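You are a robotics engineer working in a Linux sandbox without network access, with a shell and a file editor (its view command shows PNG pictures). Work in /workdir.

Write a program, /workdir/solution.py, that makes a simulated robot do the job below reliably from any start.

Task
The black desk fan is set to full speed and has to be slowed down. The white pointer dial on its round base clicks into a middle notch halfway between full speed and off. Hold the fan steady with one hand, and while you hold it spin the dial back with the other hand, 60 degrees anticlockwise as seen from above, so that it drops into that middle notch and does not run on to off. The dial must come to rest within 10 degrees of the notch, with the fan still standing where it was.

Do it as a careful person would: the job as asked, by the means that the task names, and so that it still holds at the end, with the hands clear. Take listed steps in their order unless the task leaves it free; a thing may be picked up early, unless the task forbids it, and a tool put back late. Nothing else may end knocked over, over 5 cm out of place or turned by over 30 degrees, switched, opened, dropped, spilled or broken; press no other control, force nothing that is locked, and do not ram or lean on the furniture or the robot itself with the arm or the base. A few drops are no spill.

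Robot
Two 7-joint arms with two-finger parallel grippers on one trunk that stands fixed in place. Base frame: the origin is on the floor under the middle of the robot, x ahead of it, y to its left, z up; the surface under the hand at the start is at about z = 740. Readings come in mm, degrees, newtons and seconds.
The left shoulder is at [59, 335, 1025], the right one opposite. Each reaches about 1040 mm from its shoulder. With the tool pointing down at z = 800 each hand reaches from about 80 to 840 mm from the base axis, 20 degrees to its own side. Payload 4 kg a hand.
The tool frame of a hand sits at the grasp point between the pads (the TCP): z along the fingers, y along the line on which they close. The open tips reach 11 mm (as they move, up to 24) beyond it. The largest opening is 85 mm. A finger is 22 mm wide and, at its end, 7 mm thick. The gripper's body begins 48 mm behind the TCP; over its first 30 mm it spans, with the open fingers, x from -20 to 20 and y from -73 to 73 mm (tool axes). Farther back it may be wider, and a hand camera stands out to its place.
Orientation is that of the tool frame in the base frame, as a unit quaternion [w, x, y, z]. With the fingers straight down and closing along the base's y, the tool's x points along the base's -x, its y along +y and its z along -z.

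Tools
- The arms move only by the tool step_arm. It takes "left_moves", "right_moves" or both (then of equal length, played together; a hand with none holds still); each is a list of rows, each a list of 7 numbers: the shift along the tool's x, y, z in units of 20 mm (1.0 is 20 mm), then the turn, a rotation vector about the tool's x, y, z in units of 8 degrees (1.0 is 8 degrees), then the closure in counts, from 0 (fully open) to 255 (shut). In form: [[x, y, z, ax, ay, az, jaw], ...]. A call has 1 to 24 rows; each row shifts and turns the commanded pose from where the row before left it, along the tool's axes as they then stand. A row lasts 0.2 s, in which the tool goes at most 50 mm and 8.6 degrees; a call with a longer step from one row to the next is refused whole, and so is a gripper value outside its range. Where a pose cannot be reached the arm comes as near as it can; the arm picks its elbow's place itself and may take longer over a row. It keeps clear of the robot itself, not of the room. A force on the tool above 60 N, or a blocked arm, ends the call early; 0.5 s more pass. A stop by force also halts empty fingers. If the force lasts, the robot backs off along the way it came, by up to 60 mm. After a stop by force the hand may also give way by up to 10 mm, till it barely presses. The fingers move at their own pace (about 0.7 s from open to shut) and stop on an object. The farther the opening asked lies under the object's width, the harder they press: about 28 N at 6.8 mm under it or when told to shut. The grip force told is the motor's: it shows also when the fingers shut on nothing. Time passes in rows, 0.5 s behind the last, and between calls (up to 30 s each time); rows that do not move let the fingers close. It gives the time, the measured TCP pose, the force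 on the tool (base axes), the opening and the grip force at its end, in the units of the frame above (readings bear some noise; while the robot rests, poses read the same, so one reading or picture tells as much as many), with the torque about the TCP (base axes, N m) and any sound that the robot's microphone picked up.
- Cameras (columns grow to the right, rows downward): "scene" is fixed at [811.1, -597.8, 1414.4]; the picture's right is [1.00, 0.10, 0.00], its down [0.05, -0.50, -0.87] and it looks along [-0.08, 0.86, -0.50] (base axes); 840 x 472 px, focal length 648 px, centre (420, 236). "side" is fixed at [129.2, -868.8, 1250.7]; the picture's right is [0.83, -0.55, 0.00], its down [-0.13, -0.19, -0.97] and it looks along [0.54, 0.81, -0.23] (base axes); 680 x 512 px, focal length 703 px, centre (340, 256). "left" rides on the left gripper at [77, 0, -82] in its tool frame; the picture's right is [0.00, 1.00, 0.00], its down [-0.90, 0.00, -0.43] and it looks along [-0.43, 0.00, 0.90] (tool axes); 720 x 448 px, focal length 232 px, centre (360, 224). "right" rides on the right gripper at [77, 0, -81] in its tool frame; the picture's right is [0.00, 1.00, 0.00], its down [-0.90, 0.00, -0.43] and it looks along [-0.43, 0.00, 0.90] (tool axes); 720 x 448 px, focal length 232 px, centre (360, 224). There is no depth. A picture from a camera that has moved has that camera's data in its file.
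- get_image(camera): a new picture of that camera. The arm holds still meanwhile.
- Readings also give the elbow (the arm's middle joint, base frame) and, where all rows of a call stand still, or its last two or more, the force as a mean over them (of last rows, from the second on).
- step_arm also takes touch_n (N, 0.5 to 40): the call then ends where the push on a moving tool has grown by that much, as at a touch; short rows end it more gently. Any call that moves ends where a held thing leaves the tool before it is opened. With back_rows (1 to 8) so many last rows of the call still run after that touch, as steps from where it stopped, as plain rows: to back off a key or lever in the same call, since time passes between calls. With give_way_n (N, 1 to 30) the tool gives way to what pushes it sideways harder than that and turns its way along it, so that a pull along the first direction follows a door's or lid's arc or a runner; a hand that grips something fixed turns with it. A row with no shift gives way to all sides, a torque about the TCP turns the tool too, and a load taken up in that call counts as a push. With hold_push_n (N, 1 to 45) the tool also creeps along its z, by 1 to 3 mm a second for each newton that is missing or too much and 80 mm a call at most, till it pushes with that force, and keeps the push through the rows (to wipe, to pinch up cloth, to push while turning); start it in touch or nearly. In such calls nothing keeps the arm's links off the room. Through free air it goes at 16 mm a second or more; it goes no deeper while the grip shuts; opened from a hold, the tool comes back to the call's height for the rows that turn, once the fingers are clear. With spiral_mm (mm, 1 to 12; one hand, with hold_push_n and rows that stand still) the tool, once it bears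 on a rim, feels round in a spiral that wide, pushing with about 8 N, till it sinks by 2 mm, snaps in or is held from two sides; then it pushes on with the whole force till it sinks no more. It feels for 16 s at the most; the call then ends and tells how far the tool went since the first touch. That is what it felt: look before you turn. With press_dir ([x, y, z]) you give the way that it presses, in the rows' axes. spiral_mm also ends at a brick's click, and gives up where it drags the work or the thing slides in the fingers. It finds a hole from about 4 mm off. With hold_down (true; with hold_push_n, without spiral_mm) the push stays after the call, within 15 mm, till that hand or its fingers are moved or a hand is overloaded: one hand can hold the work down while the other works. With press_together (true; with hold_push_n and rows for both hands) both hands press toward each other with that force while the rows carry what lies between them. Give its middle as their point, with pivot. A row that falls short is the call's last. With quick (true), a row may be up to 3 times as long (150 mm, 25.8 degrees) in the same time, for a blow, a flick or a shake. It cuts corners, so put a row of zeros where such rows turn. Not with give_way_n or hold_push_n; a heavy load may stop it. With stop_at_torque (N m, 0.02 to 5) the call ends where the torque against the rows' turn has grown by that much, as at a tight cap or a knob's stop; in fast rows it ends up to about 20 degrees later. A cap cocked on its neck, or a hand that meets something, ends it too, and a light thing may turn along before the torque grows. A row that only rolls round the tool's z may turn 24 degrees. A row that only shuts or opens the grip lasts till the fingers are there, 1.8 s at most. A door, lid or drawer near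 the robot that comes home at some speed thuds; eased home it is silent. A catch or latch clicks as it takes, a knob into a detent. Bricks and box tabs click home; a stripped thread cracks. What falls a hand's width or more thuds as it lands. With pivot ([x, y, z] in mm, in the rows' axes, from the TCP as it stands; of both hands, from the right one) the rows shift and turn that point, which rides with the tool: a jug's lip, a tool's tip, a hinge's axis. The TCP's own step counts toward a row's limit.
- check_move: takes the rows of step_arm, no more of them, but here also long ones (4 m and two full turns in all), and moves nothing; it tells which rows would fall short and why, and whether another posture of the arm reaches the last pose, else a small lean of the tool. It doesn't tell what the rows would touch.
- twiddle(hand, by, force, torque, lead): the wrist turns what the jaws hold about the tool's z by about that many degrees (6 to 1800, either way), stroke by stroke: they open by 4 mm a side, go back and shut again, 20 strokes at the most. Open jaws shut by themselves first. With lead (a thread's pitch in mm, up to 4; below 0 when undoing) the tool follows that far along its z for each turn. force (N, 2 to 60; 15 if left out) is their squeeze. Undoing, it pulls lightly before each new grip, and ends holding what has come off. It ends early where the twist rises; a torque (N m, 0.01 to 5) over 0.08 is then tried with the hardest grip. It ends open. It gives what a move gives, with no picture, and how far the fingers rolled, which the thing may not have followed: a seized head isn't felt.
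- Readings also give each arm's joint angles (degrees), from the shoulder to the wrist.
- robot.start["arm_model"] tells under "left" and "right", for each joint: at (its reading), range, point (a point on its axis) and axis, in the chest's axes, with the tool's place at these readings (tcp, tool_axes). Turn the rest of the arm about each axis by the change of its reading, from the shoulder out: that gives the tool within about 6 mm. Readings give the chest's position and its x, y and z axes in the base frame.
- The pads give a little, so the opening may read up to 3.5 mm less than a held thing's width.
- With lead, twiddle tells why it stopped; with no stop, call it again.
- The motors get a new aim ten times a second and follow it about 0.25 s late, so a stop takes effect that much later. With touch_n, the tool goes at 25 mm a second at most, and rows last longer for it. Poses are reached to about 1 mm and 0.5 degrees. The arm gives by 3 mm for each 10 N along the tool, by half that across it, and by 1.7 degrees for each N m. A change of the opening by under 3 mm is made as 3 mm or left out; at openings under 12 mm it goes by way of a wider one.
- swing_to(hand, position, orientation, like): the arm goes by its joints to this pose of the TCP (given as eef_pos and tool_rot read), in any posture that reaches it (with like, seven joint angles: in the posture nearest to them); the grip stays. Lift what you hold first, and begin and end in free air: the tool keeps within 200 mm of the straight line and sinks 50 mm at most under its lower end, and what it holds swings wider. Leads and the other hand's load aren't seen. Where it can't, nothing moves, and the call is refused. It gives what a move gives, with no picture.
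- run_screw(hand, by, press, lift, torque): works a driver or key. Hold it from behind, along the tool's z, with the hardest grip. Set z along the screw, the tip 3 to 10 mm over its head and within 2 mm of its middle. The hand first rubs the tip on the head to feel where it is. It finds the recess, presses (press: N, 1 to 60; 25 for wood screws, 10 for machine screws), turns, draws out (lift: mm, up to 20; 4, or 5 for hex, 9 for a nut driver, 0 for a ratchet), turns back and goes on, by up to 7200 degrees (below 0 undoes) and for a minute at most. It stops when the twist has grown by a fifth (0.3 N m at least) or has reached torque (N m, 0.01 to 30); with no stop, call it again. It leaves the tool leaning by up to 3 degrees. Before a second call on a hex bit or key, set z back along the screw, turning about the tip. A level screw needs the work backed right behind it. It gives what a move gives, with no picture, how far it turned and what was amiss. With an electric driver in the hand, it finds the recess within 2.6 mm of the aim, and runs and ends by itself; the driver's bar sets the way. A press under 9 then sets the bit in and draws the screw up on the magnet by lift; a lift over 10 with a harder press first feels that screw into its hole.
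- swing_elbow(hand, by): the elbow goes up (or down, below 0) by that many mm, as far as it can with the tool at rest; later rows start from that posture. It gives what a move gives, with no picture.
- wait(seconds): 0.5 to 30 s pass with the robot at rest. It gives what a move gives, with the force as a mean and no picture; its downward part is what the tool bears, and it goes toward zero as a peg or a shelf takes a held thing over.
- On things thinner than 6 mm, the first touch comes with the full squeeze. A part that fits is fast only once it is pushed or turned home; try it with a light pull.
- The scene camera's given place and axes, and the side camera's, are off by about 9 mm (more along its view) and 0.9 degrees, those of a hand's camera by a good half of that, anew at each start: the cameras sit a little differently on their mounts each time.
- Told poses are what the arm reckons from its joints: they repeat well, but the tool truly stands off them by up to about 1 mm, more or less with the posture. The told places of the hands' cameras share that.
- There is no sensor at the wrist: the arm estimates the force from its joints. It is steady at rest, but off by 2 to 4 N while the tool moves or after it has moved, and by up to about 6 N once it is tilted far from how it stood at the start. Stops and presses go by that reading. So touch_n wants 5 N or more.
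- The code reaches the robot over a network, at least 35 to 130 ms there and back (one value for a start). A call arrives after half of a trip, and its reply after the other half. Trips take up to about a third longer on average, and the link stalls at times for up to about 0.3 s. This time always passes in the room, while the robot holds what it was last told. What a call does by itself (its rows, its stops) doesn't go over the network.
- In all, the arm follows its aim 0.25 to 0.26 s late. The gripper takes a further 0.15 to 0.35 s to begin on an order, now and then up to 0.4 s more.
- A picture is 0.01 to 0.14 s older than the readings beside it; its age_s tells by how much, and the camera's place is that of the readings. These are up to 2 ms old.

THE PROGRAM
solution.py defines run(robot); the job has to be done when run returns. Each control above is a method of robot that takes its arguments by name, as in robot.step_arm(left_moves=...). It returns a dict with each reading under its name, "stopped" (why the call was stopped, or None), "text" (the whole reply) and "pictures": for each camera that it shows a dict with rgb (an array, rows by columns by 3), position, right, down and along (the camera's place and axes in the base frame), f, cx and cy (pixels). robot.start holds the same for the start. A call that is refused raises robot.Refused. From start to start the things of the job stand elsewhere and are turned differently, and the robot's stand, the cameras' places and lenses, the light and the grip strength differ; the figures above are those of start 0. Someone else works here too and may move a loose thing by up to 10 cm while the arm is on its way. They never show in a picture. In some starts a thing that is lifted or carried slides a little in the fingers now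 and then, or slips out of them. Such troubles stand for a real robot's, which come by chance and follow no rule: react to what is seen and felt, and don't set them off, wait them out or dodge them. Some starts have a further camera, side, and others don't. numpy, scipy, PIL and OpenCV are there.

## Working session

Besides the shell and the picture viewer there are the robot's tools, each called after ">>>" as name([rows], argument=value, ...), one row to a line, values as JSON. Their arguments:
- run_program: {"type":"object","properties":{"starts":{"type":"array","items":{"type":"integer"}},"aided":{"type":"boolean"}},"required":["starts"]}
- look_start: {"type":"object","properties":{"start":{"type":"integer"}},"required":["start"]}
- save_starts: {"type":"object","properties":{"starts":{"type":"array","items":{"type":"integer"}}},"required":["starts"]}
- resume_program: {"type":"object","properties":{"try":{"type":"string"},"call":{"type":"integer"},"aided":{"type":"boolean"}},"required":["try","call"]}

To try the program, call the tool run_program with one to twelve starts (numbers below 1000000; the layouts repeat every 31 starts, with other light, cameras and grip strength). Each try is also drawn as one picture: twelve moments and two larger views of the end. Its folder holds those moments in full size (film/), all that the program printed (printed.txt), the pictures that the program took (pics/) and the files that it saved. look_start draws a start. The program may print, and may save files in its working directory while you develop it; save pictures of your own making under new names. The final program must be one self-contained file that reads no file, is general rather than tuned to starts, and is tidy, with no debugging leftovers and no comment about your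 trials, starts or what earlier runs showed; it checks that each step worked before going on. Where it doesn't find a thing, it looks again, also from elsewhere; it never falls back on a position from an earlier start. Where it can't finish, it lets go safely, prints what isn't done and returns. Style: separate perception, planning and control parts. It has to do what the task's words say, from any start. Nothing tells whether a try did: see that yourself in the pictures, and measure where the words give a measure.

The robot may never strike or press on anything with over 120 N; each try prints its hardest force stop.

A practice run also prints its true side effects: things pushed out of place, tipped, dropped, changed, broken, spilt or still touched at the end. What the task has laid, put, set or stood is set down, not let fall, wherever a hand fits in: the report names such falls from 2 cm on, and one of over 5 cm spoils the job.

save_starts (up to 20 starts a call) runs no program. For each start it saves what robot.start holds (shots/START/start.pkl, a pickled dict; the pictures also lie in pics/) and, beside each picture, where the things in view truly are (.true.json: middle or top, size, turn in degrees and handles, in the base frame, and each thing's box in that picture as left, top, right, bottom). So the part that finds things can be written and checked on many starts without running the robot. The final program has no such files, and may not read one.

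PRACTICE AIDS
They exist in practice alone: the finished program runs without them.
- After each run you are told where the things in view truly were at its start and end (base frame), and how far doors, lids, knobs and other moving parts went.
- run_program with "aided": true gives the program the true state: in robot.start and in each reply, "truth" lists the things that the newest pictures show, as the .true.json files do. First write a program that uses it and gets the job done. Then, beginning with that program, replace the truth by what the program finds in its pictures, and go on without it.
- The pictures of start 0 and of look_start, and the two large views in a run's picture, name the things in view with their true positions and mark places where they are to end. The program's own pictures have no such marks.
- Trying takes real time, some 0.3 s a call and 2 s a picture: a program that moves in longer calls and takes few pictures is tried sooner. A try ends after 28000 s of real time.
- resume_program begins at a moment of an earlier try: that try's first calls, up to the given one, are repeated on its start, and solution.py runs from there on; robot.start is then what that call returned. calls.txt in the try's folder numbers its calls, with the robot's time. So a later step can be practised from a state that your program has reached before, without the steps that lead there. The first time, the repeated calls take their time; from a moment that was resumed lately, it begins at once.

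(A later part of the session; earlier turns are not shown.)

>>> run_program(starts=[3,30,26,2,6,12,22,19], aided=true)

```text
start 3: the program ran to its end; ended at 117 s after 49 calls; force stops 0; side effects: none; picture: runs/009_start3/film.png
truly, at the start (base frame, mm): desk fan middle [731.0, 101.0, 939.0], turned -79.0 degrees; desk fan speed dial middle [662.0, 87.0, 787.0], turned to 120.0 degrees (shut 0.0, open 120.0); desk fan vanes middle [690.0, 93.0, 1005.0], turned to 48450.9 degrees (shut 0.0, open 180.0); dusty fan vane middle [453.0, -380.0, 742.0], turned -92.0 degrees; rust-spotted fan vane middle [589.0, -380.0, 742.0], turned -89.0 degrees
truly, at the end (base frame, mm): desk fan middle [730.0, 100.0, 939.0], turned -78.0 degrees; desk fan speed dial middle [661.0, 86.0, 787.0], turned to 59.9 degrees (shut 0.0, open 120.0); desk fan vanes middle [689.0, 92.0, 1005.0], turned to 504579.6 degrees (shut 0.0, open 180.0)
truly, parts that move: desk fan speed dial turns from 0 (shut) to 120 (open) degrees: 120 at the start, 59.4 to 120 on the way, 59.9 at the end; desk fan vanes turns from 0 (shut) to 180 (open) degrees: 48450.9 at the start, 48450.9 to 504580 on the way, 504580 at the end
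The dial is in the middle notch, and the hands are clear.
lowest elbow 875.9 plans 1 clicks 1

start 30: the program ran to its end; ended at 141 s after 122 calls; force stops 0; side effects: none; picture: runs/009_start30/film.png
truly, at the start (base frame, mm): desk fan middle [714.0, 122.0, 939.0], turned -39.0 degrees; desk fan speed dial middle [670.0, 67.0, 787.0], turned to 120.0 degrees (shut 0.0, open 120.0); desk fan vanes middle [688.0, 89.0, 1005.0], turned to 46596.1 degrees (shut 0.0, open 180.0); dusty fan vane middle [403.0, -330.0, 742.0], turned -92.0 degrees; rust-spotted fan vane middle [539.0, -330.0, 742.0], turned -89.0 degrees; plain brown fan vane middle [660.0, -330.0, 742.0], turned -90.0 degrees
truly, at the end (base frame, mm): desk fan middle [714.0, 122.0, 939.0], turned -39.0 degrees; desk fan speed dial middle [670.0, 67.0, 787.0], turned to 120.0 degrees (shut 0.0, open 120.0); desk fan vanes middle [688.0, 89.0, 1005.0], turned to 639516.3 degrees (shut 0.0, open 180.0); desk fan cord middle [890.0, -30.0, 782.0]; rust-spotted fan vane middle [539.0, -330.0, 742.0], turned -89.0 degrees; dusty fan vane middle [403.0, -330.0, 742.0], turned -92.0 degrees
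truly, parts that move: desk fan speed dial turns from 0 (shut) to 120 (open) degrees: 120 at the start, 120 to 120 on the way, 120 at the end; desk fan vanes turns from 0 (shut) to 180 (open) degrees: 46596.1 at the start, 46596.1 to 639516 on the way, 639516 at the end
Starting over: the right hand did not get where it was sent (it fell short).
Starting over: the right hand did not get where it was sent (it fell short).
Starting over: the right hand did not get where it was sent (it fell short).
Starting over: the right hand did not get where it was sent (it fell short).
The fan has not been slowed down as asked: the right hand did not get where it was sent (it fell short).
lowest elbow 814.0 plans 5 clicks 0

start 26: the program ran to its end; ended at 104 s after 48 calls; force stops 0; side effects: none; picture: runs/009_start26/film.png
truly, at the start (base frame, mm): desk fan middle [765.0, 135.0, 939.0], turned -52.0 degrees; desk fan speed dial middle [710.0, 92.0, 787.0], turned to 120.0 degrees (shut 0.0, open 120.0); desk fan vanes middle [732.0, 109.0, 1005.0], turned to 47607.8 degrees (shut 0.0, open 180.0); dusty fan vane middle [503.0, -330.0, 742.0], turned -92.0 degrees; rust-spotted fan vane middle [639.0, -330.0, 742.0], turned -89.0 degrees
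truly, at the end (base frame, mm): desk fan middle [765.0, 135.0, 939.0], turned -52.0 degrees; desk fan speed dial middle [709.0, 92.0, 787.0], turned to 59.8 degrees (shut 0.0, open 120.0); desk fan vanes middle [732.0, 110.0, 1005.0], turned to 449805.7 degrees (shut 0.0, open 180.0); dusty fan vane middle [503.0, -330.0, 742.0], turned -92.0 degrees; rust-spotted fan vane middle [639.0, -330.0, 742.0], turned -89.0 degrees
truly, parts that move: desk fan speed dial turns from 0 (shut) to 120 (open) degrees: 120 at the start, 59.2 to 120 on the way, 59.8 at the end; desk fan vanes turns from 0 (shut) to 180 (open) degrees: 47607.8 at the start, 47607.8 to 449806 on the way, 449806 at the end
The dial is in the middle notch, and the hands are clear.
lowest elbow 1059.0 plans 1 clicks 1

start 2: the program ran to its end; ended at 103 s after 48 calls; force stops 0; side effects: none; picture: runs/009_start2/film.png
truly, at the start (base frame, mm): desk fan middle [758.0, 27.0, 939.0], turned -113.0 degrees; desk fan speed dial middle [694.0, 54.0, 787.0], turned to 120.0 degrees (shut 0.0, open 120.0); desk fan vanes middle [720.0, 43.0, 1005.0], turned to 47776.4 degrees (shut 0.0, open 180.0); dusty fan vane middle [453.0, -430.0, 742.0], turned -92.0 degrees; rust-spotted fan vane middle [589.0, -430.0, 742.0], turned -89.0 degrees; plain brown fan vane middle [710.0, -430.0, 742.0], turned -90.0 degrees; desk fan cord middle [859.0, -154.0, 790.0]
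truly, at the end (base frame, mm): desk fan middle [758.0, 27.0, 939.0], turned -113.0 degrees; desk fan speed dial middle [694.0, 54.0, 787.0], turned to 60.0 degrees (shut 0.0, open 120.0); desk fan cord middle [858.0, -154.0, 790.0]; desk fan vanes middle [720.0, 43.0, 1005.0], turned to 446886.2 degrees (shut 0.0, open 180.0); desk fan plug middle [987.0, -230.0, 930.0], turned -90.0 degrees; plain brown fan vane middle [710.0, -430.0, 742.0], turned -90.0 degrees; rust-spotted fan vane middle [589.0, -430.0, 742.0], turned -89.0 degrees; dusty fan vane middle [453.0, -430.0, 742.0], turned -92.0 degrees
truly, parts that move: desk fan speed dial turns from 0 (shut) to 120 (open) degrees: 120 at the start, 60 to 120 on the way, 60 at the end; desk fan vanes turns from 0 (shut) to 180 (open) degrees: 47776.4 at the start, 47776.4 to 446886 on the way, 446886 at the end
The dial is in the middle notch, and the hands are clear.
lowest elbow 1067.0 plans 1 clicks 1

start 6: the program ran to its end; ended at 107 s after 49 calls; force stops 0; side effects: none; picture: runs/009_start6/film.png
truly, at the start (base frame, mm): desk fan middle [699.0, 155.0, 939.0], turned 7.0 degrees; desk fan speed dial middle [707.0, 85.0, 787.0], turned to 120.0 degrees (shut 0.0, open 120.0); desk fan vanes middle [704.0, 113.0, 1005.0], turned to 47987.2 degrees (shut 0.0, open 180.0); rust-spotted fan vane middle [589.0, -330.0, 742.0], turned -89.0 degrees; dusty fan vane middle [453.0, -330.0, 742.0], turned -92.0 degrees; plain brown fan vane middle [710.0, -330.0, 742.0], turned -90.0 degrees; desk fan cord middle [896.0, 20.0, 810.0]
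truly, at the end (base frame, mm): desk fan middle [699.0, 159.0, 939.0], turned 0.0 degrees; desk fan speed dial middle [699.0, 89.0, 787.0], turned to 59.9 degrees (shut 0.0, open 120.0); desk fan vanes middle [699.0, 117.0, 1005.0], turned to 461795.1 degrees (shut 0.0, open 180.0); rust-spotted fan vane middle [589.0, -330.0, 742.0], turned -89.0 degrees; dusty fan vane middle [453.0, -330.0, 742.0], turned -92.0 degrees; plain brown fan vane middle [710.0, -330.0, 742.0], turned -90.0 degrees; desk fan cord middle [898.0, 12.0, 801.0]
truly, parts that move: desk fan speed dial turns from 0 (shut) to 120 (open) degrees: 120 at the start, 59.5 to 120 on the way, 59.9 at the end; desk fan vanes turns from 0 (shut) to 180 (open) degrees: 47987.2 at the start, 47987.2 to 461795 on the way, 461795 at the end
The dial is in the middle notch, and the hands are clear.
lowest elbow 1071.0 plans 1 clicks 1

start 12: the program ran to its end; ended at 115 s after 55 calls; force stops 0; side effects: none; picture: runs/009_start12/film.png
truly, at the start (base frame, mm): desk fan middle [850.0, 101.0, 939.0], turned 5.0 degrees; desk fan speed dial middle [855.0, 31.0, 787.0], turned to 120.0 degrees (shut 0.0, open 120.0); dusty fan vane middle [453.0, -380.0, 742.0], turned -92.0 degrees; rust-spotted fan vane middle [589.0, -380.0, 742.0], turned -89.0 degrees; desk fan vanes middle [853.0, 59.0, 1005.0], turned to 47860.7 degrees (shut 0.0, open 180.0)
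truly, at the end (base frame, mm): desk fan middle [850.0, 101.0, 939.0], turned 5.0 degrees; desk fan speed dial middle [855.0, 31.0, 787.0], turned to 60.0 degrees (shut 0.0, open 120.0); desk fan vanes middle [853.0, 59.0, 1005.0], turned to 466832.5 degrees (shut 0.0, open 180.0); plain brown fan vane middle [710.0, -380.0, 742.0], turned -90.0 degrees; rust-spotted fan vane middle [589.0, -380.0, 742.0], turned -89.0 degrees; desk fan cord middle [984.0, -28.0, 808.0]; desk fan plug middle [987.0, -180.0, 930.0], turned -90.0 degrees; dusty fan vane middle [453.0, -380.0, 742.0], turned -92.0 degrees
truly, parts that move: desk fan speed dial turns from 0 (shut) to 120 (open) degrees: 120 at the start, 60 to 120 on the way, 60 at the end; desk fan vanes turns from 0 (shut) to 180 (open) degrees: 47860.7 at the start, 47860.7 to 466832 on the way, 466832 at the end
The dial is in the middle notch, and the hands are clear.
lowest elbow 1051.9 plans 1 clicks 1

start 22: the program ran to its end; ended at 115 s after 54 calls; force stops 0; side effects: none; picture: runs/009_start22/film.png
truly, at the start (base frame, mm): desk fan middle [860.0, 43.0, 939.0], turned -172.0 degrees; desk fan speed dial middle [850.0, 112.0, 787.0], turned to 120.0 degrees (shut 0.0, open 120.0); dusty fan vane middle [453.0, -380.0, 742.0], turned -92.0 degrees; rust-spotted fan vane middle [589.0, -380.0, 742.0], turned -89.0 degrees; plain brown fan vane middle [710.0, -380.0, 742.0], turned -90.0 degrees; desk fan cord middle [867.0, -90.0, 794.0]; desk fan vanes middle [854.0, 84.0, 1005.0], turned to 47818.6 degrees (shut 0.0, open 180.0)
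truly, at the end (base frame, mm): desk fan middle [860.0, 43.0, 939.0], turned -173.0 degrees; desk fan speed dial middle [851.0, 112.0, 787.0], turned to 60.1 degrees (shut 0.0, open 120.0); desk fan cord middle [867.0, -89.0, 794.0]; desk fan vanes middle [855.0, 84.0, 1005.0], turned to 468206.2 degrees (shut 0.0, open 180.0); desk fan plug middle [987.0, -180.0, 930.0], turned -90.0 degrees; plain brown fan vane middle [710.0, -380.0, 742.0], turned -90.0 degrees; rust-spotted fan vane middle [589.0, -380.0, 742.0], turned -89.0 degrees; dusty fan vane middle [453.0, -380.0, 742.0], turned -92.0 degrees
truly, parts that move: desk fan speed dial turns from 0 (shut) to 120 (open) degrees: 120 at the start, 59.8 to 120 on the way, 60.1 at the end; desk fan vanes turns from 0 (shut) to 180 (open) degrees: 47818.6 at the start, 47818.6 to 468206 on the way, 468206 at the end
The dial is in the middle notch, and the hands are clear.
lowest elbow 864.9 plans 1 clicks 1

start 19: the program ran to its end; ended at 107 s after 49 calls; force stops 0; side effects: none; picture: runs/009_start19/film.png
truly, at the start (base frame, mm): desk fan middle [779.0, 61.0, 939.0], turned -125.0 degrees; desk fan speed dial middle [721.0, 101.0, 787.0], turned to 120.0 degrees (shut 0.0, open 120.0); dusty fan vane middle [453.0, -380.0, 742.0], turned -92.0 degrees; rust-spotted fan vane middle [589.0, -380.0, 742.0], turned -89.0 degrees; desk fan vanes middle [745.0, 85.0, 1005.0], turned to 48408.7 degrees (shut 0.0, open 180.0); plain brown fan vane middle [710.0, -380.0, 742.0], turned -90.0 degrees; desk fan cord middle [859.0, -109.0, 789.0]
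truly, at the end (base frame, mm): desk fan middle [779.0, 61.0, 939.0], turned -125.0 degrees; desk fan speed dial middle [721.0, 101.0, 787.0], turned to 60.0 degrees (shut 0.0, open 120.0); desk fan cord middle [859.0, -109.0, 789.0]; desk fan vanes middle [744.0, 85.0, 1005.0], turned to 461905.7 degrees (shut 0.0, open 180.0); desk fan plug middle [987.0, -180.0, 930.0], turned -90.0 degrees; plain brown fan vane middle [710.0, -380.0, 742.0], turned -90.0 degrees; rust-spotted fan vane middle [589.0, -380.0, 742.0], turned -89.0 degrees; dusty fan vane middle [453.0, -380.0, 742.0], turned -92.0 degrees
truly, parts that move: desk fan speed dial turns from 0 (shut) to 120 (open) degrees: 120 at the start, 60 to 120 on the way, 60 at the end; desk fan vanes turns from 0 (shut) to 180 (open) degrees: 48408.7 at the start, 48408.7 to 461906 on the way, 461906 at the end
The dial is in the middle notch, and the hands are clear.
lowest elbow 1065.9 plans 1 clicks 1
```

```bash
cd /workdir; for s in 30 3 22; do echo == $s; cut -c1-330 runs/009_start$s/log.txt | head -42; done
```

```text
== 30
4.9 get_ready left at [ 450  380 1191] err [-0.2 -0.5  0.6] [ 0.  -0.3  0.1] F [-1.0, -0.2, 0.4] op 85.2 0.2 q [ -88   49 -144  118   72   76  157] el 1303  (711.0 117.8 231.0) 60.0
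   SEE find_mount [0. 0. 0.] true (711.0 117.8 231.0) 60.0  0.0s
17.7 get_ready left at [ 489  400 1210] err [-0.6 -0.2  0.1] [ 0.2 -0.1 -0. ] F [0.1, -0.2, 0.8] op 85.2 0.1 q [-70  10 -29  93 127 -83 -80] el 1439  (711.0 117.8 231.0) 60.0
20.6 get_ready right at [ 450 -380 1190] err [-0.5  0.   0.1] [-0.3  0.1 -0.2] F [0.3, 2.3, 1.0] op 85.2 0.0 q [  6 -24  14 119  -5  33 157] el 1411  (711.0 117.8 231.0) 60.0
   SEE find_mount [0. 0. 0.] true (711.0 117.8 231.0) 60.0  0.0s
33.3 get_ready right at [ 480 -380 1210] err [0.  0.1 0.5] [-0.   0.2 -0.1] F [1.4, -0.4, 3.6] op 85.2 0.0 q [-64  12 -24  91 127 -88 -77] el 1437  (711.0 117.8 231.0) 60.0
   SEE find_fan (711.0 117.8 231.0) true (711.0 117.8 231.0) 60.0  0.0s
PLAN (711.0 117.8 231.0) left -136.0 3 85 -0.0 0 | -36.0 60 18 0
   CHECK left 18 True
40.5 travel left at [692 329 871] err [-0.2 -0.1  0.1] [-0.1  0.1  0. ] F [0.2, -0.8, 0.1] op 85.2 0.0 q [-36  88 -32  39 134 -96 -59] el 1042  (711.0 117.8 231.0) 60.0
   SEE find_fan (711.0 117.8 231.0) true (711.0 117.8 231.0) 60.0  0.0s
   CHECK right 21 True
47.2 travel right at [ 487    7 1088] err [-0.2 -0.1 -0.5] [ 0.2 -0.1  0.1] F [0.3, 1.6, 0.9] op 85.2 0.1 q [ -78  -71  -60  129   62  -66 -111] el 1156  (711.0 117.8 231.0) 60.0
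50.8 travel right at [480  63 937] err [16.3 50.6 94.9] [ 5.6 -1.8 -2.4] F [0.9, 1.7, 2.6] op 85.2 0.1 q [ -82 -120  -50  129   48  -76 -153] el 814 ["right hand out of reach, approached as far as the arm can: row 8 (row 8: the arm would meet the robot's body; short by 23.0 mm and 1.0 degrees)"] (711.0 117.8 231.0) 60.0
   SEE find_fan (711.0 117.8 231.0) true (711.0 117.8 231.0) 60.0  0.0s
PLAN (711.0 117.8 231.0) left -136.0 3 85 -0.0 0 | -36.0 60 18 0
   CHECK left 1 True
53.7 travel left at [692 329 871] err [-0.4  0.4 -0. ] [-0.1  0.1  0. ] F [0.9, -0.5, -0.3] op 85.2 0.1 q [-36  88 -32  39 134 -95 -59] el 1043  (711.0 117.8 231.0) 60.0
   SEE find_fan (711.0 117.8 231.0) true (711.0 117.8 231.0) 60.0  0.0s
   CHECK right 4 False
   CHECK right 4 False
   CHECK right 4 False
   CHECK right 4 False
   CHECK right 4 False
   CHECK right 4 False
   CHECK right 4 False
   CHECK right 4 False
   CHECK right 4 False
   CHECK right 4 False
   CHECK right 4 False
   CHECK right 4 False
   CHECK right 19 True
61.8 travel right at [ 401 -287 1182] err [-0.3  0.7  0.3] [-0. -0. -0.] F [0.5, 1.0, 3.8] op 85.2 0.1 q [-95 -16 -35 122 112 -96 -64] el 1428  (711.0 117.8 231.0) 60.0
63.8 travel right at [ 480 -380 1210] err [-0.5  0.3  0.3] [-0.   0.2  0.2] F [-0.4, 0.9, 4.1] op 85.2 0.1 q [-82  15 -48  91 133 -83 -82] el 1432  (711.0 117.8 231.0) 60.0
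   SEE find_fan (711.0 117.8 231.0) true (711.0 117.8 231.0) 60.0  0.0s
   CHECK right 21 True
70.2 travel right at [ 487    7 1088] err [ 0.3  0.2 -0. ] [-0.2 -0.2  0.1] F [0.5, 0.3, 2.9] op 85.2 0.1 q [ -84  -80  -52  128   63  -78 -118] el 1092  (711.0 117.8 231.0) 60.0
73.8 travel right at [481  62 935] err [16.6 50.5 93.1] [ 5.1 -2.3 -2.3] F [0.7, 0.6, 1.0] op 85.2 0.0 q [ -82 -119  -51  128   50  -76 -154] el 815 ["right hand out of reach, approached as far as the arm can: row 8 (row 8: the arm would meet the robot's body; short by 21.0 mm and 1.0 degrees)"] (711.0 117.8 231.0) 60.0
   SEE find_fan (711.0 117.8 231.0) true (711.0 117.8 231.0) 60.0  0.0s
PLAN (711.0 117.8 231.0) left -136.0 3 85 -0.0 0 | -36.0 60 18 0
   CHECK left 1 True
76.9 travel left at [692 329 870] err [-0.1  0.3 -0.3] [ 0.1  0.1 -0. ] F [-0.1, -0.4, 0.5] op 85.2 0.2 q [-36  88 -32  39 134 -96 -59] el 1042  (711.0 117.8 231.0) 60.0
== 3
7.0 get_ready left at [ 450  380 1190] err [ 0.4 -0.2  0.2] [ 0.  -0.1  0.3] F [2.1, -1.4, -2.3] op 85.3 0.0 q [ -85   50 -144  117   73   78  156] el 1298  (725.9 99.7 191.0) 60.0
   SEE find_mount [0. 0. 0.] true (725.9 99.7 191.0) 60.0  0.0s
19.9 get_ready left at [ 490  400 1210] err [ 0.5 -0.3  0. ] [-0.1 -0.2  0.2] F [1.5, -1.3, 0.7] op 85.3 0.1 q [-72  11 -31  92 127 -83 -80] el 1438  (725.9 99.7 191.0) 60.0
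22.5 get_ready right at [ 450 -380 1191] err [-0.5  0.2  0.6] [-0.   0.2 -0.1] F [-3.9, 0.8, -0.4] op 85.3 0.1 q [ -3 -23   9 118 -13  34 165] el 1413  (725.9 99.7 191.0) 60.0
   SEE find_mount [0. 0. 0.] true (725.9 99.7 191.0) 60.0  0.0s
35.7 get_ready right at [ 480 -380 1210] err [ 0.3 -0.1  0. ] [0.  0.  0.1] F [-0.2, -0.6, 0.2] op 85.3 0.0 q [-63  12 -24  91 127 -88 -77] el 1437  (725.9 99.7 191.0) 60.0
   SEE find_fan (725.9 99.7 191.0) true (725.9 99.7 191.0) 60.0  0.0s
PLAN (725.9 99.7 191.0) left -100.0 3 85 -8.0 15 | -16.0 60 18 -15
   CHECK left 16 True
43.2 travel left at [667 303 870] err [-0.3 -0.5 -0.8] [ 0.1 -0.  -0.3] F [-1.4, 0.7, 1.2] op 85.3 0.0 q [-43  79 -32  70 127 -75 -44] el 1108  (725.9 99.7 191.0) 60.0
   SEE find_fan (725.9 99.7 191.0) true (725.9 99.7 191.0) 60.0  0.0s
   CHECK right 28 True
52.4 travel right at [493  89 929] err [-0.  -0.7 -0.8] [-0.5 -0.  -0. ] F [-4.4, 1.9, -0.8] op 85.3 0.2 q [  46   60  -46   96  106  102 -140] el 1236  (725.9 99.7 191.0) 60.0
54.0 travel right at [462 160 843] err [ 0.4 -0.8  0.5] [-0.2  0.1 -0.1] F [-5.6, 1.4, -1.0] op 85.3 0.0 q [  62   75  -34   68   98  103 -140] el 1136  (725.9 99.7 191.0) 60.0
   SEE find_fan (725.9 99.7 191.0) true (725.9 99.7 191.0) 60.0  0.0s
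55.6 go_in_col left at [667 304 870] err [-0.3  0.1 -0.1] [ 0.2 -0.1 -0.2] F [-0.1, -0.3, 1.3] op 60.3 0.2 q [-43  79 -32  70 127 -75 -44] el 1108  (725.9 99.7 191.0) 60.0
59.7 go_in_col left at [704 240 837] err [-0.1 -0.1 -0.9] [0.2 0.2 0. ] F [-0.9, 0.9, 0.1] op 60.3 0.1 q [-32  87 -32  53 129 -80 -53] el 1053  (725.9 99.7 191.0) 60.0
61.1 go_in_col left at [704 241 838] err [-0.5  0.6 -0.2] [-0.1  0.   0. ] F [-0.6, 0.0, 1.0] op 60.3 0.1 q [-26  84 -16  53 114 -87 -50] el 1072  (725.9 99.7 191.0) 60.0
   SEE track_fan (725.9 99.7 191.0) true (725.9 99.7 191.0) 60.0  0.0s
65.4 go_in_col left at [724 167 825] err [-0.4  0.1 -0.4] [ 0.1  0.  -0.2] F [0.7, -1.3, 0.4] op 60.3 0.1 q [-17  91 -16  36 114 -92 -63] el 1022  (725.9 99.7 191.0) 60.0
   SEE track_fan (725.9 99.7 191.0) true (725.9 99.7 191.0) 60.0  0.0s
68.6 go_in_col left at [725 111 826] err [-0.4 -0.4 -0. ] [ 0.2 -0.  -0.1] F [0.7, 1.2, 0.4] op 60.3 0.0 q [-13  89 -16  40 112 -87 -61] el 1032  (725.9 99.7 191.0) 60.0
   SEE track_fan (725.9 99.7 191.0) true (725.9 99.7 191.0) 60.0  0.0s
69.7 go_in_col left at [725 111 826] err [-0.4 -0.3 -0. ] [ 0.2 -0.  -0.1] F [0.7, 1.1, 0.5] op 60.3 0.2 q [-13  89 -16  40 112 -87 -61] el 1033  (725.9 99.7 191.0) 60.0
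71.2 grip left at [726 112 826] err [-0.1 -0.1 -0.1] [ 0.2 -0.   0.3] F [3.5, 0.0, 0.2] op 36.0 27.9 q [-13  89 -16  40 112 -87 -60] el 1033  (725.9 99.7 191.0) 60.0
72.6 go_in_dial right at [462 159 842] err [ 0.3 -1.   0.1] [-0.2  0.1 -0.2] F [-5.4, 1.5, -1.4] op 54.5 0.1 q [  62   75  -34   68   98  103 -140] el 1136  (725.9 99.7 191.0) 60.0
76.6 go_in_dial right at [523 118 809] err [ 0.5 -0.8 -0.5] [-0.2 -0.2 -0. ] F [-5.7, 2.5, 0.2] op 54.5 0.1 q [  54   74  -32   82  107   94 -147] el 1145  (725.9 99.7 191.0) 60.0
78.1 go_in_dial right at [522 118 809] err [ 0.2 -0.5 -0.2] [-0.2 -0.2 -0. ] F [-4.7, 1.8, -1.0] op 54.5 0.1 q [  63   70  -15   82   96   82 -149] el 1172  (725.9 99.7 191.0) 60.0
   SEE track_fan (725.9 99.7 191.0) true (725.9 99.7 191.0) 60.0  0.0s
82.1 go_in_dial right at [594  93 797] err [-0.4 -0.6 -0.5] [-0.2  0.  -0.2] F [-6.3, 1.1, -1.2] op 54.5 0.0 q [  55   69  -10   90  110   72 -154] el 1178  (725.9 99.7 191.0) 60.0
   SEE track_fan (725.9 99.7 191.0) true (725.9 99.7 191.0) 60.0  0.0s
85.2 go_in_dial right at [649  88 796] err [ 0.4 -1.  -0.8] [-0.2  0.1 -0.2] F [-5.4, 0.5, -0.6] op 54.5 0.1 q [  51   70   -9   84  112   67 -151] el 1170  (725.9 99.7 191.0) 60.0
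   SEE track_fan (725.9 99.7 191.0) true (725.9 99.7 191.0) 60.0  0.0s
86.2 go_in_dial right at [649  88 796] err [ 0.1 -0.8 -0.7] [-0.1  0.1 -0.1] F [-5.4, 0.7, -0.6] op 53.9 0.1 q [  51   70   -9   84  112   67 -151] el 1170  (725.9 99.7 191.0) 60.0
87.0 turn_dial right at [649  88 797] err [ 0.1 -0.8 -0.6] [-0.1  0.1 -0.1] F [-5.4, 0.8, -0.6] op 53.9 0.0 q [  51   70   -9   84  112   67 -151] el 1170  (725.9 99.7 191.0) 60.0
88.2 grip right at [649  88 796] err [ 0.1 -0.8 -0.7] [-0.   0.1 -0.2] F [-4.9, 0.9, -0.6] op 31.3 28.0 q [  51   70   -9   84  112   67 -151] el 1170  (725.9 99.7 191.0) 60.0
98.1 turn_dial right at [654  76 796] err [-0.7 -0.9 -1. ] [ 0.2 -0.  -0.1] F [-0.6, 2.9, -0.3] op 31.3 27.8 q [ 65 110  90 103  -2 -93 -93] el 876 ['heard: click'] (724.9 99.7 191.0) 120.6
99.5 turn_dial right at [654  75 796] err [-0.4 -1.5 -0.7] [ 0.  -0.  -0.1] F [-1.9, 1.1, -0.3] op 53.9 0.0 q [ 65 110  90 103  -2 -93 -93] el 876  (724.9 99.7 191.0) 120.5
   SEE read_pointer 120.5 true (724.9 99.7 191.0) 120.5  0.0s
100.5 withdraw right at [654  75 796] err [-0.5 -1.4 -0.8] [ 0.  -0.  -0.1] F [-1.7, 1.2, -0.5] op 53.9 0.1 q [ 65 110  90 103  -2 -93 -93] el 876  (724.9 99.7 191.0) 120.5
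105.9 withdraw right at [648  87 797] err [-0.7 -1.1 -0.3] [-0.1  0.1  0. ] F [-3.3, 1.1, -0.1] op 53.9 0.2 q [  91   92   70   86   12    9 -105] el 1006  (724.9 99.7 191.0) 120.3
110.8 withdraw right at [461 160 842] err [-0.6 -0.7 -0.1] [-0.  -0.1  0. ] F [-4.7, 1.0, -1.5] op 53.9 0.0 q [ 102   80   54   70   21   57 -113] el 1096  (724.8 99.8 192.0) 120.2
== 22
5.3 get_ready left at [ 450  380 1190] err [-0.2 -0.1  0.5] [ 0.2 -0.  -0.1] F [0.6, -1.5, 1.8] op 85.2 0.1 q [-106   40 -141  117   61   57  167] el 1347  (859.0 47.8 98.0) 60.0
   SEE find_mount [0. 0. 0.] true (859.0 47.8 98.0) 60.0  0.0s
18.5 get_ready left at [ 490  400 1210] err [0.  0.  0.1] [0.2 0.3 0.1] F [-2.2, -0.3, -0.7] op 85.2 0.1 q [-73  11 -32  93 127 -82 -80] el 1438  (859.0 47.8 98.0) 60.0
21.4 get_ready right at [ 450 -380 1190] err [ 0.1 -0.2  0.2] [0.  0.2 0.1] F [-0.4, -0.3, 0.9] op 85.2 0.1 q [-13 -22   4 118 -22  35 173] el 1415  (859.0 47.8 98.0) 60.0
   SEE find_mount [0. 0. 0.] true (859.0 47.8 98.0) 60.0  0.0s
35.9 get_ready right at [ 480 -380 1210] err [ 0.  -0.1  0. ] [-0.4 -0.   0. ] F [0.8, 1.0, 0.1] op 85.2 0.0 q [-66  12 -26  91 128 -88 -78] el 1437  (859.0 47.8 98.0) 60.0
   SEE find_fan (859.0 47.8 98.0) true (859.0 47.8 98.0) 60.0  0.0s
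PLAN (859.0 47.8 98.0) right 120.0 0 90 0.0 0 | 16.0 32 15 0
   CHECK right 18 True
43.0 travel right at [ 686 -100  884] err [0.4 0.4 0.5] [-0.1  0.   0.1] F [-1.0, -3.0, 0.7] op 85.2 0.0 q [-18  70 -32 113  40 -66  23] el 1173  (859.0 47.8 98.0) 60.0
44.0 travel right at [692 -83 875] err [ 0.4 -0.4  0.3] [ 0.1 -0.2  0.1] F [-2.3, 0.4, 1.1] op 85.2 0.1 q [-15  74 -32 111  38 -71  25] el 1142  (859.0 47.8 98.0) 60.0
   SEE find_fan (859.0 47.8 98.0) true (859.0 47.8 98.0) 60.0  0.0s
   CHECK left 16 True
50.0 travel left at [763 306 841] err [-0.4 -0.8  0.2] [-0.1 -0.1 -0.1] F [-4.0, -1.1, -1.4] op 85.2 0.0 q [-35  78 -30  58 128 -64 -55] el 1113  (859.0 47.8 98.0) 60.0
   SEE find_fan (859.0 47.8 98.0) true (859.0 47.8 98.0) 60.0  0.0s
51.5 go_in_col right at [692 -83 875] err [ 0.1 -0.5  0.3] [ 0.1  0.  -0.2] F [-0.6, -1.1, -0.2] op 60.5 0.1 q [-15  74 -32 111  39 -71  26] el 1141  (859.0 47.8 98.0) 60.0
55.3 go_in_col right at [748 -40 842] err [ 0.7  0.1 -0.2] [ 0.1  0.  -0.2] F [-3.1, -2.5, 1.3] op 60.5 0.1 q [ -9  80 -33  97  37 -65  22] el 1103  (859.0 47.8 98.0) 60.0
56.8 go_in_col right at [747 -39 842] err [-0.   0.4  0.3] [ 0.2 -0.  -0.3] F [-1.3, -0.1, 0.3] op 60.5 0.0 q [  3  74 -14  97  31 -75   7] el 1143  (859.0 47.8 98.0) 60.0
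   SEE track_fan (859.0 47.8 98.0) true (859.0 47.8 98.0) 60.0  0.0s
60.8 go_in_col right at [807   7 830] err [ 0.4  0.4 -0.5] [ 0.2 -0.  -0.3] F [-0.8, -3.9, 1.2] op 60.5 0.1 q [  7  78 -15  82  30 -65   3] el 1113  (859.0 47.8 98.0) 60.0
   SEE track_fan (859.0 47.8 98.0) true (859.0 47.8 98.0) 60.0  0.0s
64.0 go_in_col right at [850  41 829] err [ 0.8  0.5 -0.6] [ 0.2 -0.  -0.3] F [-2.7, -1.4, 0.0] op 60.5 0.1 q [ 10  81 -15  69  30 -57  -1] el 1090  (859.0 47.8 98.0) 60.0
   SEE track_fan (859.0 47.8 98.0) true (859.0 47.8 98.0) 60.0  0.0s
64.9 go_in_col right at [850  40 830] err [ 0.8  0.1 -0.1] [ 0.1  0.  -0.2] F [-2.6, -1.3, -0.1] op 60.5 0.1 q [ 10  81 -15  69  30 -57  -1] el 1091  (859.0 47.8 98.0) 60.0
66.3 grip right at [850  41 830] err [0.1 0.8 0.3] [ 0.3 -0.2  0.1] F [-1.7, 0.2, 0.2] op 33.1 37.0 q [ 10  81 -15  69  30 -56  -1] el 1092  (859.0 47.8 98.0) 60.0
67.5 go_in_dial left at [763 307 841] err [-0.4 -0.1  0.1] [-0.  -0.1 -0.1] F [-4.0, -1.3, -0.9] op 54.5 0.1 q [-35  78 -30  58 128 -64 -55] el 1114  (859.0 47.8 98.0) 60.0
71.3 go_in_dial left at [792 242 808] err [ 0.4 -0.8  0.2] [ 0.1 -0.1 -0.2] F [-4.2, -0.9, 0.0] op 54.5 0.0 q [-29  83 -31  55 126 -59 -54] el 1081  (859.0 47.8 98.0) 60.0
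   SEE track_fan (859.0 47.8 98.0) true (859.0 47.8 98.0) 60.0  0.0s
75.2 go_in_dial left at [822 174 796] err [ 0.3 -0.5  0.1] [-0.  -0.1 -0.1] F [-4.2, -1.6, -0.5] op 54.5 0.0 q [-21  86 -31  49 123 -56 -56] el 1061  (859.0 47.8 98.0) 60.0
   SEE track_fan (859.0 47.8 98.0) true (859.0 47.8 98.0) 60.0  0.0s
78.3 go_in_dial left at [845 124 796] err [ 0.1 -0.6 -0.2] [-0.  -0.1 -0.1] F [-5.4, -2.1, -1.0] op 54.5 0.1 q [-16  88 -32  43 123 -53 -60] el 1047  (859.0 47.8 98.0) 60.0
   SEE track_fan (859.0 47.8 98.0) true (859.0 47.8 98.0) 60.0  0.0s
79.1 go_in_dial left at [844 124 796] err [ 0.  -0.8 -0.2] [-0.  -0.1 -0.1] F [-5.4, -2.1, -1.1] op 54.5 0.0 q [-16  88 -32  43 123 -53 -60] el 1047  (859.0 47.8 98.0) 60.0
79.9 turn_dial left at [844 124 796] err [ 0.  -0.8 -0.2] [-0.  -0.1 -0.1] F [-5.4, -2.1, -1.1] op 54.5 0.0 q [-16  88 -32  43 123 -53 -60] el 1047  (859.0 47.8 98.0) 60.0
81.2 grip left at [844 124 796] err [-0.1 -0.8 -0.1] [ 0.1 -0.1 -0.1] F [-5.3, -2.6, -0.8] op 31.2 36.9 q [-16  88 -32  43 123 -53 -60] el 1047  (859.0 47.8 98.0) 60.2
84.4 turn_dial left at [840 119 796] err [ 0.7 -0.7  0.3] [-0.3  0.3 -0.1] F [-1.2, -3.1, 1.5] op 31.2 37.1 q [-22  85 -49  81  42 -28  25] el 1069  (859.0 47.7 97.0) 90.4
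86.0 turn_dial left at [840 120 796] err [ 0.7 -0.3 -0. ] [-0.1 -0.  -0.1] F [-2.3, -1.3, 2.1] op 54.5 0.0 q [-21  84 -48  81  41 -28  26] el 1072  (859.0 47.7 97.0) 90.6
   SEE read_pointer 90.6 true (859.0 47.7 97.0) 90.6  0.0s
89.1 turn_dial left at [844 124 796] err [-0.4 -0.   0.1] [-0.2 -0.1  0.1] F [-3.2, -1.6, -0.9] op 54.5 0.0 q [ -20  113 -120   43   57   52   76] el 865  (859.0 47.7 97.0) 90.6
90.5 grip left at [845 125 796] err [0.6 0.3 0.1] [ 0.2 -0.1  0.1] F [-3.7, 0.3, 0.2] op 31.7 36.9 q [ -20  113 -120   43   57   52   76] el 865  (859.0 47.7 97.0) 90.7
93.4 turn_dial left at [839 120 796] err [-0.1 -0.3  0.3] [-0.1  0.4 -0.1] F [-1.2, -2.2, 3.3] op 31.7 36.5 q [-22  84 -48  81  43 -28  24] el 1070 ['heard: click'] (859.0 47.2 97.0) 120.2
94.6 turn_dial left at [839 120 797] err [-0.2 -0.4  0.4] [-0.1 -0.2 -0.1] F [-3.1, -0.8, 1.8] op 54.0 0.0 q [-22  84 -48  81  43 -27  24] el 1073  (859.0 47.2 97.0) 120.2
```

```bash
cd /workdir; for s in 6; do echo == $s; cut -c1-260 runs/009_start$s/log.txt | head -52; done
```

```text
== 6
5.5 get_ready left at [ 450  380 1190] err [-0.2 -0.3  0.5] [ 0.4 -0.1 -0.1] F [0.3, 0.6, 0.7] op 85.3 0.0 q [-104   41 -141  117   62   59  166] el 1343  (699.0 149.8 277.0) 60.0
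   SEE find_mount [0. 0. 0.] true (699.0 149.8 277.0) 60.0  0.0s
18.7 get_ready left at [ 490  400 1210] err [-0.1 -0.5  0.3] [-0. -0.  0.] F [1.2, 2.1, 1.9] op 85.3 0.0 q [-72  11 -31  92 127 -83 -80] el 1439  (699.0 149.8 277.0) 60.0
21.8 get_ready right at [ 449 -380 1190] err [-0.9 -0.1 -0.3] [-0.1 -0.2  0.3] F [2.6, 1.9, -3.5] op 85.3 0.0 q [ -4 -23   8 119 -14  33 165] el 1413  (699.0 149.8 277.0) 60.0
   SEE find_mount [0. 0. 0.] true (699.0 149.8 277.0) 60.0  0.0s
34.8 get_ready right at [ 480 -380 1210] err [0.1 0.  0.1] [-0.1 -0.  -0.2] F [1.1, 0.9, 0.2] op 85.3 0.0 q [-63  12 -23  91 127 -88 -77] el 1438  (699.0 149.8 277.0) 60.0
   SEE find_fan (699.0 149.8 277.0) true (699.0 149.8 277.0) 60.0  0.0s
PLAN (699.0 149.8 277.0) left -180.0 3 85 -0.0 15 | -64.0 60 12 0
   CHECK left 15 True
41.2 travel left at [619 346 870] err [-0.9 -0.4 -0.5] [-0.   0.3  0. ] F [0.7, 0.6, 0.6] op 85.3 0.0 q [-52  76 -32  82 125 -71 -36] el 1129  (699.0 149.8 277.0) 60.0
   SEE find_fan (699.0 149.8 277.0) true (699.0 149.8 277.0) 60.0  0.0s
   CHECK right 18 True
47.1 travel right at [608 -86 869] err [ 0.6 -0.6 -0.1] [-0.2 -0.3  0. ] F [2.1, 0.2, 0.1] op 85.3 0.1 q [ -8  57 -25 128  25 -65  22] el 1255  (699.0 149.8 277.0) 60.0
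48.7 travel right at [528 -31 840] err [-0.  -0.3 -0.6] [ 0.1 -0.  -0.1] F [3.1, 2.6, -1.2] op 85.3 0.1 q [   8   74  -29  138    9 -101   32] el 1144  (699.0 149.8 277.0) 60.0
   SEE find_fan (699.0 149.8 277.0) true (699.0 149.8 277.0) 60.0  0.0s
50.2 go_in_col left at [619 346 870] err [-0.9 -0.3 -0.2] [0.1 0.1 0. ] F [0.3, 0.5, 0.4] op 60.5 0.0 q [-52  76 -32  82 125 -71 -36] el 1129  (699.0 149.8 277.0) 60.0
54.2 go_in_col left at [663 286 838] err [-0.1 -0.8 -0.1] [-0.1  0.1 -0. ] F [-0.2, 1.1, 1.5] op 60.5 0.1 q [-41  82 -31  68 127 -75 -41] el 1083  (699.0 149.8 277.0) 60.0
55.7 go_in_col left at [663 286 838] err [-0.1 -0.7  0.3] [-0.1  0.1  0. ] F [0.4, -0.1, 0.6] op 60.5 0.1 q [-32  78 -13  69 111 -86 -35] el 1110  (699.0 149.8 277.0) 60.0
   SEE track_fan (699.0 149.8 277.0) true (699.0 149.8 277.0) 60.0  0.0s
59.8 go_in_col left at [690 216 826] err [-0.8 -0.6  0.4] [ 0.1  0.2 -0.1] F [0.2, -0.7, 2.8] op 60.5 0.0 q [-24  84 -14  56 112 -88 -42] el 1073  (699.0 149.8 277.0) 60.0
   SEE track_fan (699.0 149.8 277.0) true (699.0 149.8 277.0) 60.0  0.0s
63.0 go_in_col left at [698 160 826] err [ 0.1 -1.3  0.6] [ 0.1  0.2 -0.1] F [0.3, 0.0, 1.7] op 60.5 0.2 q [-19  83 -15  59 109 -83 -41] el 1077  (699.0 149.8 277.0) 60.0
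   SEE track_fan (699.0 149.8 277.0) true (699.0 149.8 277.0) 60.0  0.0s
63.9 go_in_col left at [698 160 826] err [ 0.1 -1.2  0.5] [ 0.1  0.2 -0.1] F [0.3, 0.0, 1.8] op 60.5 0.0 q [-19  83 -15  59 109 -83 -41] el 1078  (699.0 149.8 277.0) 60.0
65.3 grip left at [698 160 826] err [ 0.2 -1.3  0.5] [ 0.3  0.2 -0.1] F [4.7, -0.5, 1.9] op 33.5 40.1 q [-19  83 -15  59 109 -83 -41] el 1079  (699.0 149.8 277.0) 60.0
66.9 go_in_dial right at [528 -31 840] err [ 0.5 -0.2 -0.4] [ 0.2  0.1 -0.1] F [3.0, 2.6, -1.4] op 54.0 0.1 q [   8   74  -29  138    9 -101   32] el 1143  (698.5 149.8 277.0) 60.0
70.7 go_in_dial right at [588   7 807] err [ 1.2 -0.2  0. ] [0.1 0.2 0. ] F [2.1, 0.7, 0.0] op 54.0 0.1 q [  9  75 -28 123   8 -88  30] el 1136  (698.6 150.8 276.0) 60.0
72.3 go_in_dial right at [588   7 807] err [ 1.2  0.1 -0.3] [ 0.2  0.1 -0.1] F [2.9, 1.8, 0.2] op 54.3 0.0 q [ 23  70 -11 124   4 -90  12] el 1170  (699.2 150.9 275.0) 60.0
   SEE track_fan (699.2 150.9 275.0) true (699.2 150.9 275.0) 60.0  0.0s
76.3 go_in_dial right at [647  51 795] err [1.4 0.4 0.1] [-0.2  0.2  0.1] F [2.4, 0.1, -0.6] op 54.3 0.1 q [ 25  71 -13 110  -1 -78  12] el 1165  (699.2 150.9 274.0) 60.0
   SEE track_fan (699.2 150.9 274.0) true (699.2 150.9 274.0) 60.0  0.0s
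79.4 go_in_dial right at [693  79 795] err [ 1.2 -0.1 -0.5] [-0.1  0.2  0.1] F [2.2, 1.0, -1.4] op 54.3 0.1 q [ 26  72 -13  99  -3 -69  13] el 1160  (698.7 151.4 274.0) 60.0
   SEE track_fan (698.7 151.4 274.0) true (698.7 151.4 274.0) 60.0  0.0s
80.3 go_in_dial right at [693  80 795] err [1.3 0.6 0.2] [-0.   0.1 -0. ] F [2.7, 0.9, -1.6] op 54.3 0.1 q [ 26  72 -13  99  -3 -69  13] el 1160  (699.3 152.0 273.0) 60.0
81.0 turn_dial right at [693  80 795] err [ 1.2  0.4 -0.2] [-0.1  0.2  0.1] F [2.7, 0.8, -1.5] op 54.3 0.1 q [ 26  72 -13  99  -3 -69  13] el 1160  (699.3 152.0 273.0) 60.0
82.9 grip right at [692  80 795] err [ 0.9  0.8 -0.2] [0.  0.1 0. ] F [1.9, 1.8, -1.2] op 30.8 40.0 q [ 26  72 -13  99  -3 -69  13] el 1160  (698.8 152.0 273.0) 60.0
87.7 turn_dial right at [702  75 795] err [-1.2  1.9 -0.5] [0.2 0.  0.3] F [-5.5, 2.3, 2.3] op 30.8 39.9 q [  9  84  -1  48  94 -75 -49] el 1071 ['heard: click'] (698.8 152.0 273.0) 120.5
89.7 turn_dial right at [702  75 795] err [-1.2  1.9 -0.5] [0.2 0.  0.3] F [-1.2, 0.4, 2.4] op 54.0 0.0 q [  9  84  -1  49  94 -75 -49] el 1071  (698.3 152.0 273.0) 120.5
   SEE read_pointer 120.5 true (698.3 152.0 273.0) 120.5  0.0s
90.6 withdraw right at [702  75 795] err [-1.3  1.9 -0.5] [0.2 0.  0.3] F [-1.1, 0.5, 2.3] op 54.0 0.1 q [  9  84  -1  49  94 -75 -49] el 1071  (698.9 152.5 272.0) 120.5
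95.9 withdraw right at [693  79 795] err [ 1.  -0.6  0. ] [-0.   0.1 -0.2] F [1.7, 0.1, -1.5] op 54.0 0.0 q [ 24  72 -15  99  -2 -69  15] el 1157  (698.9 153.0 271.0) 120.3
100.7 withdraw right at [528 -32 840] err [ 0.7 -0.7  0. ] [-0.   0.1  0.2] F [1.9, 1.3, -2.6] op 54.0 0.0 q [  20   69  -14  138    5 -103   15] el 1177  (699.0 154.0 270.0) 120.2
102.1 withdraw left at [698 161 826] err [-0.1 -0.8  0.3] [-0.1  0.1  0.1] F [-0.5, -1.3, 1.4] op 60.8 0.1 q [-19  83 -15  58 109 -83 -41] el 1077  (699.0 154.0 270.0) 120.2
107.1 withdraw left at [620 346 870] err [-0.1 -0.6 -0.1] [-0.2  0.1  0.1] F [1.3, -2.2, 3.2] op 60.5 0.0 q [-41  71 -11  83 110 -85 -28] el 1162  (699.0 154.0 270.0) 120.1
```

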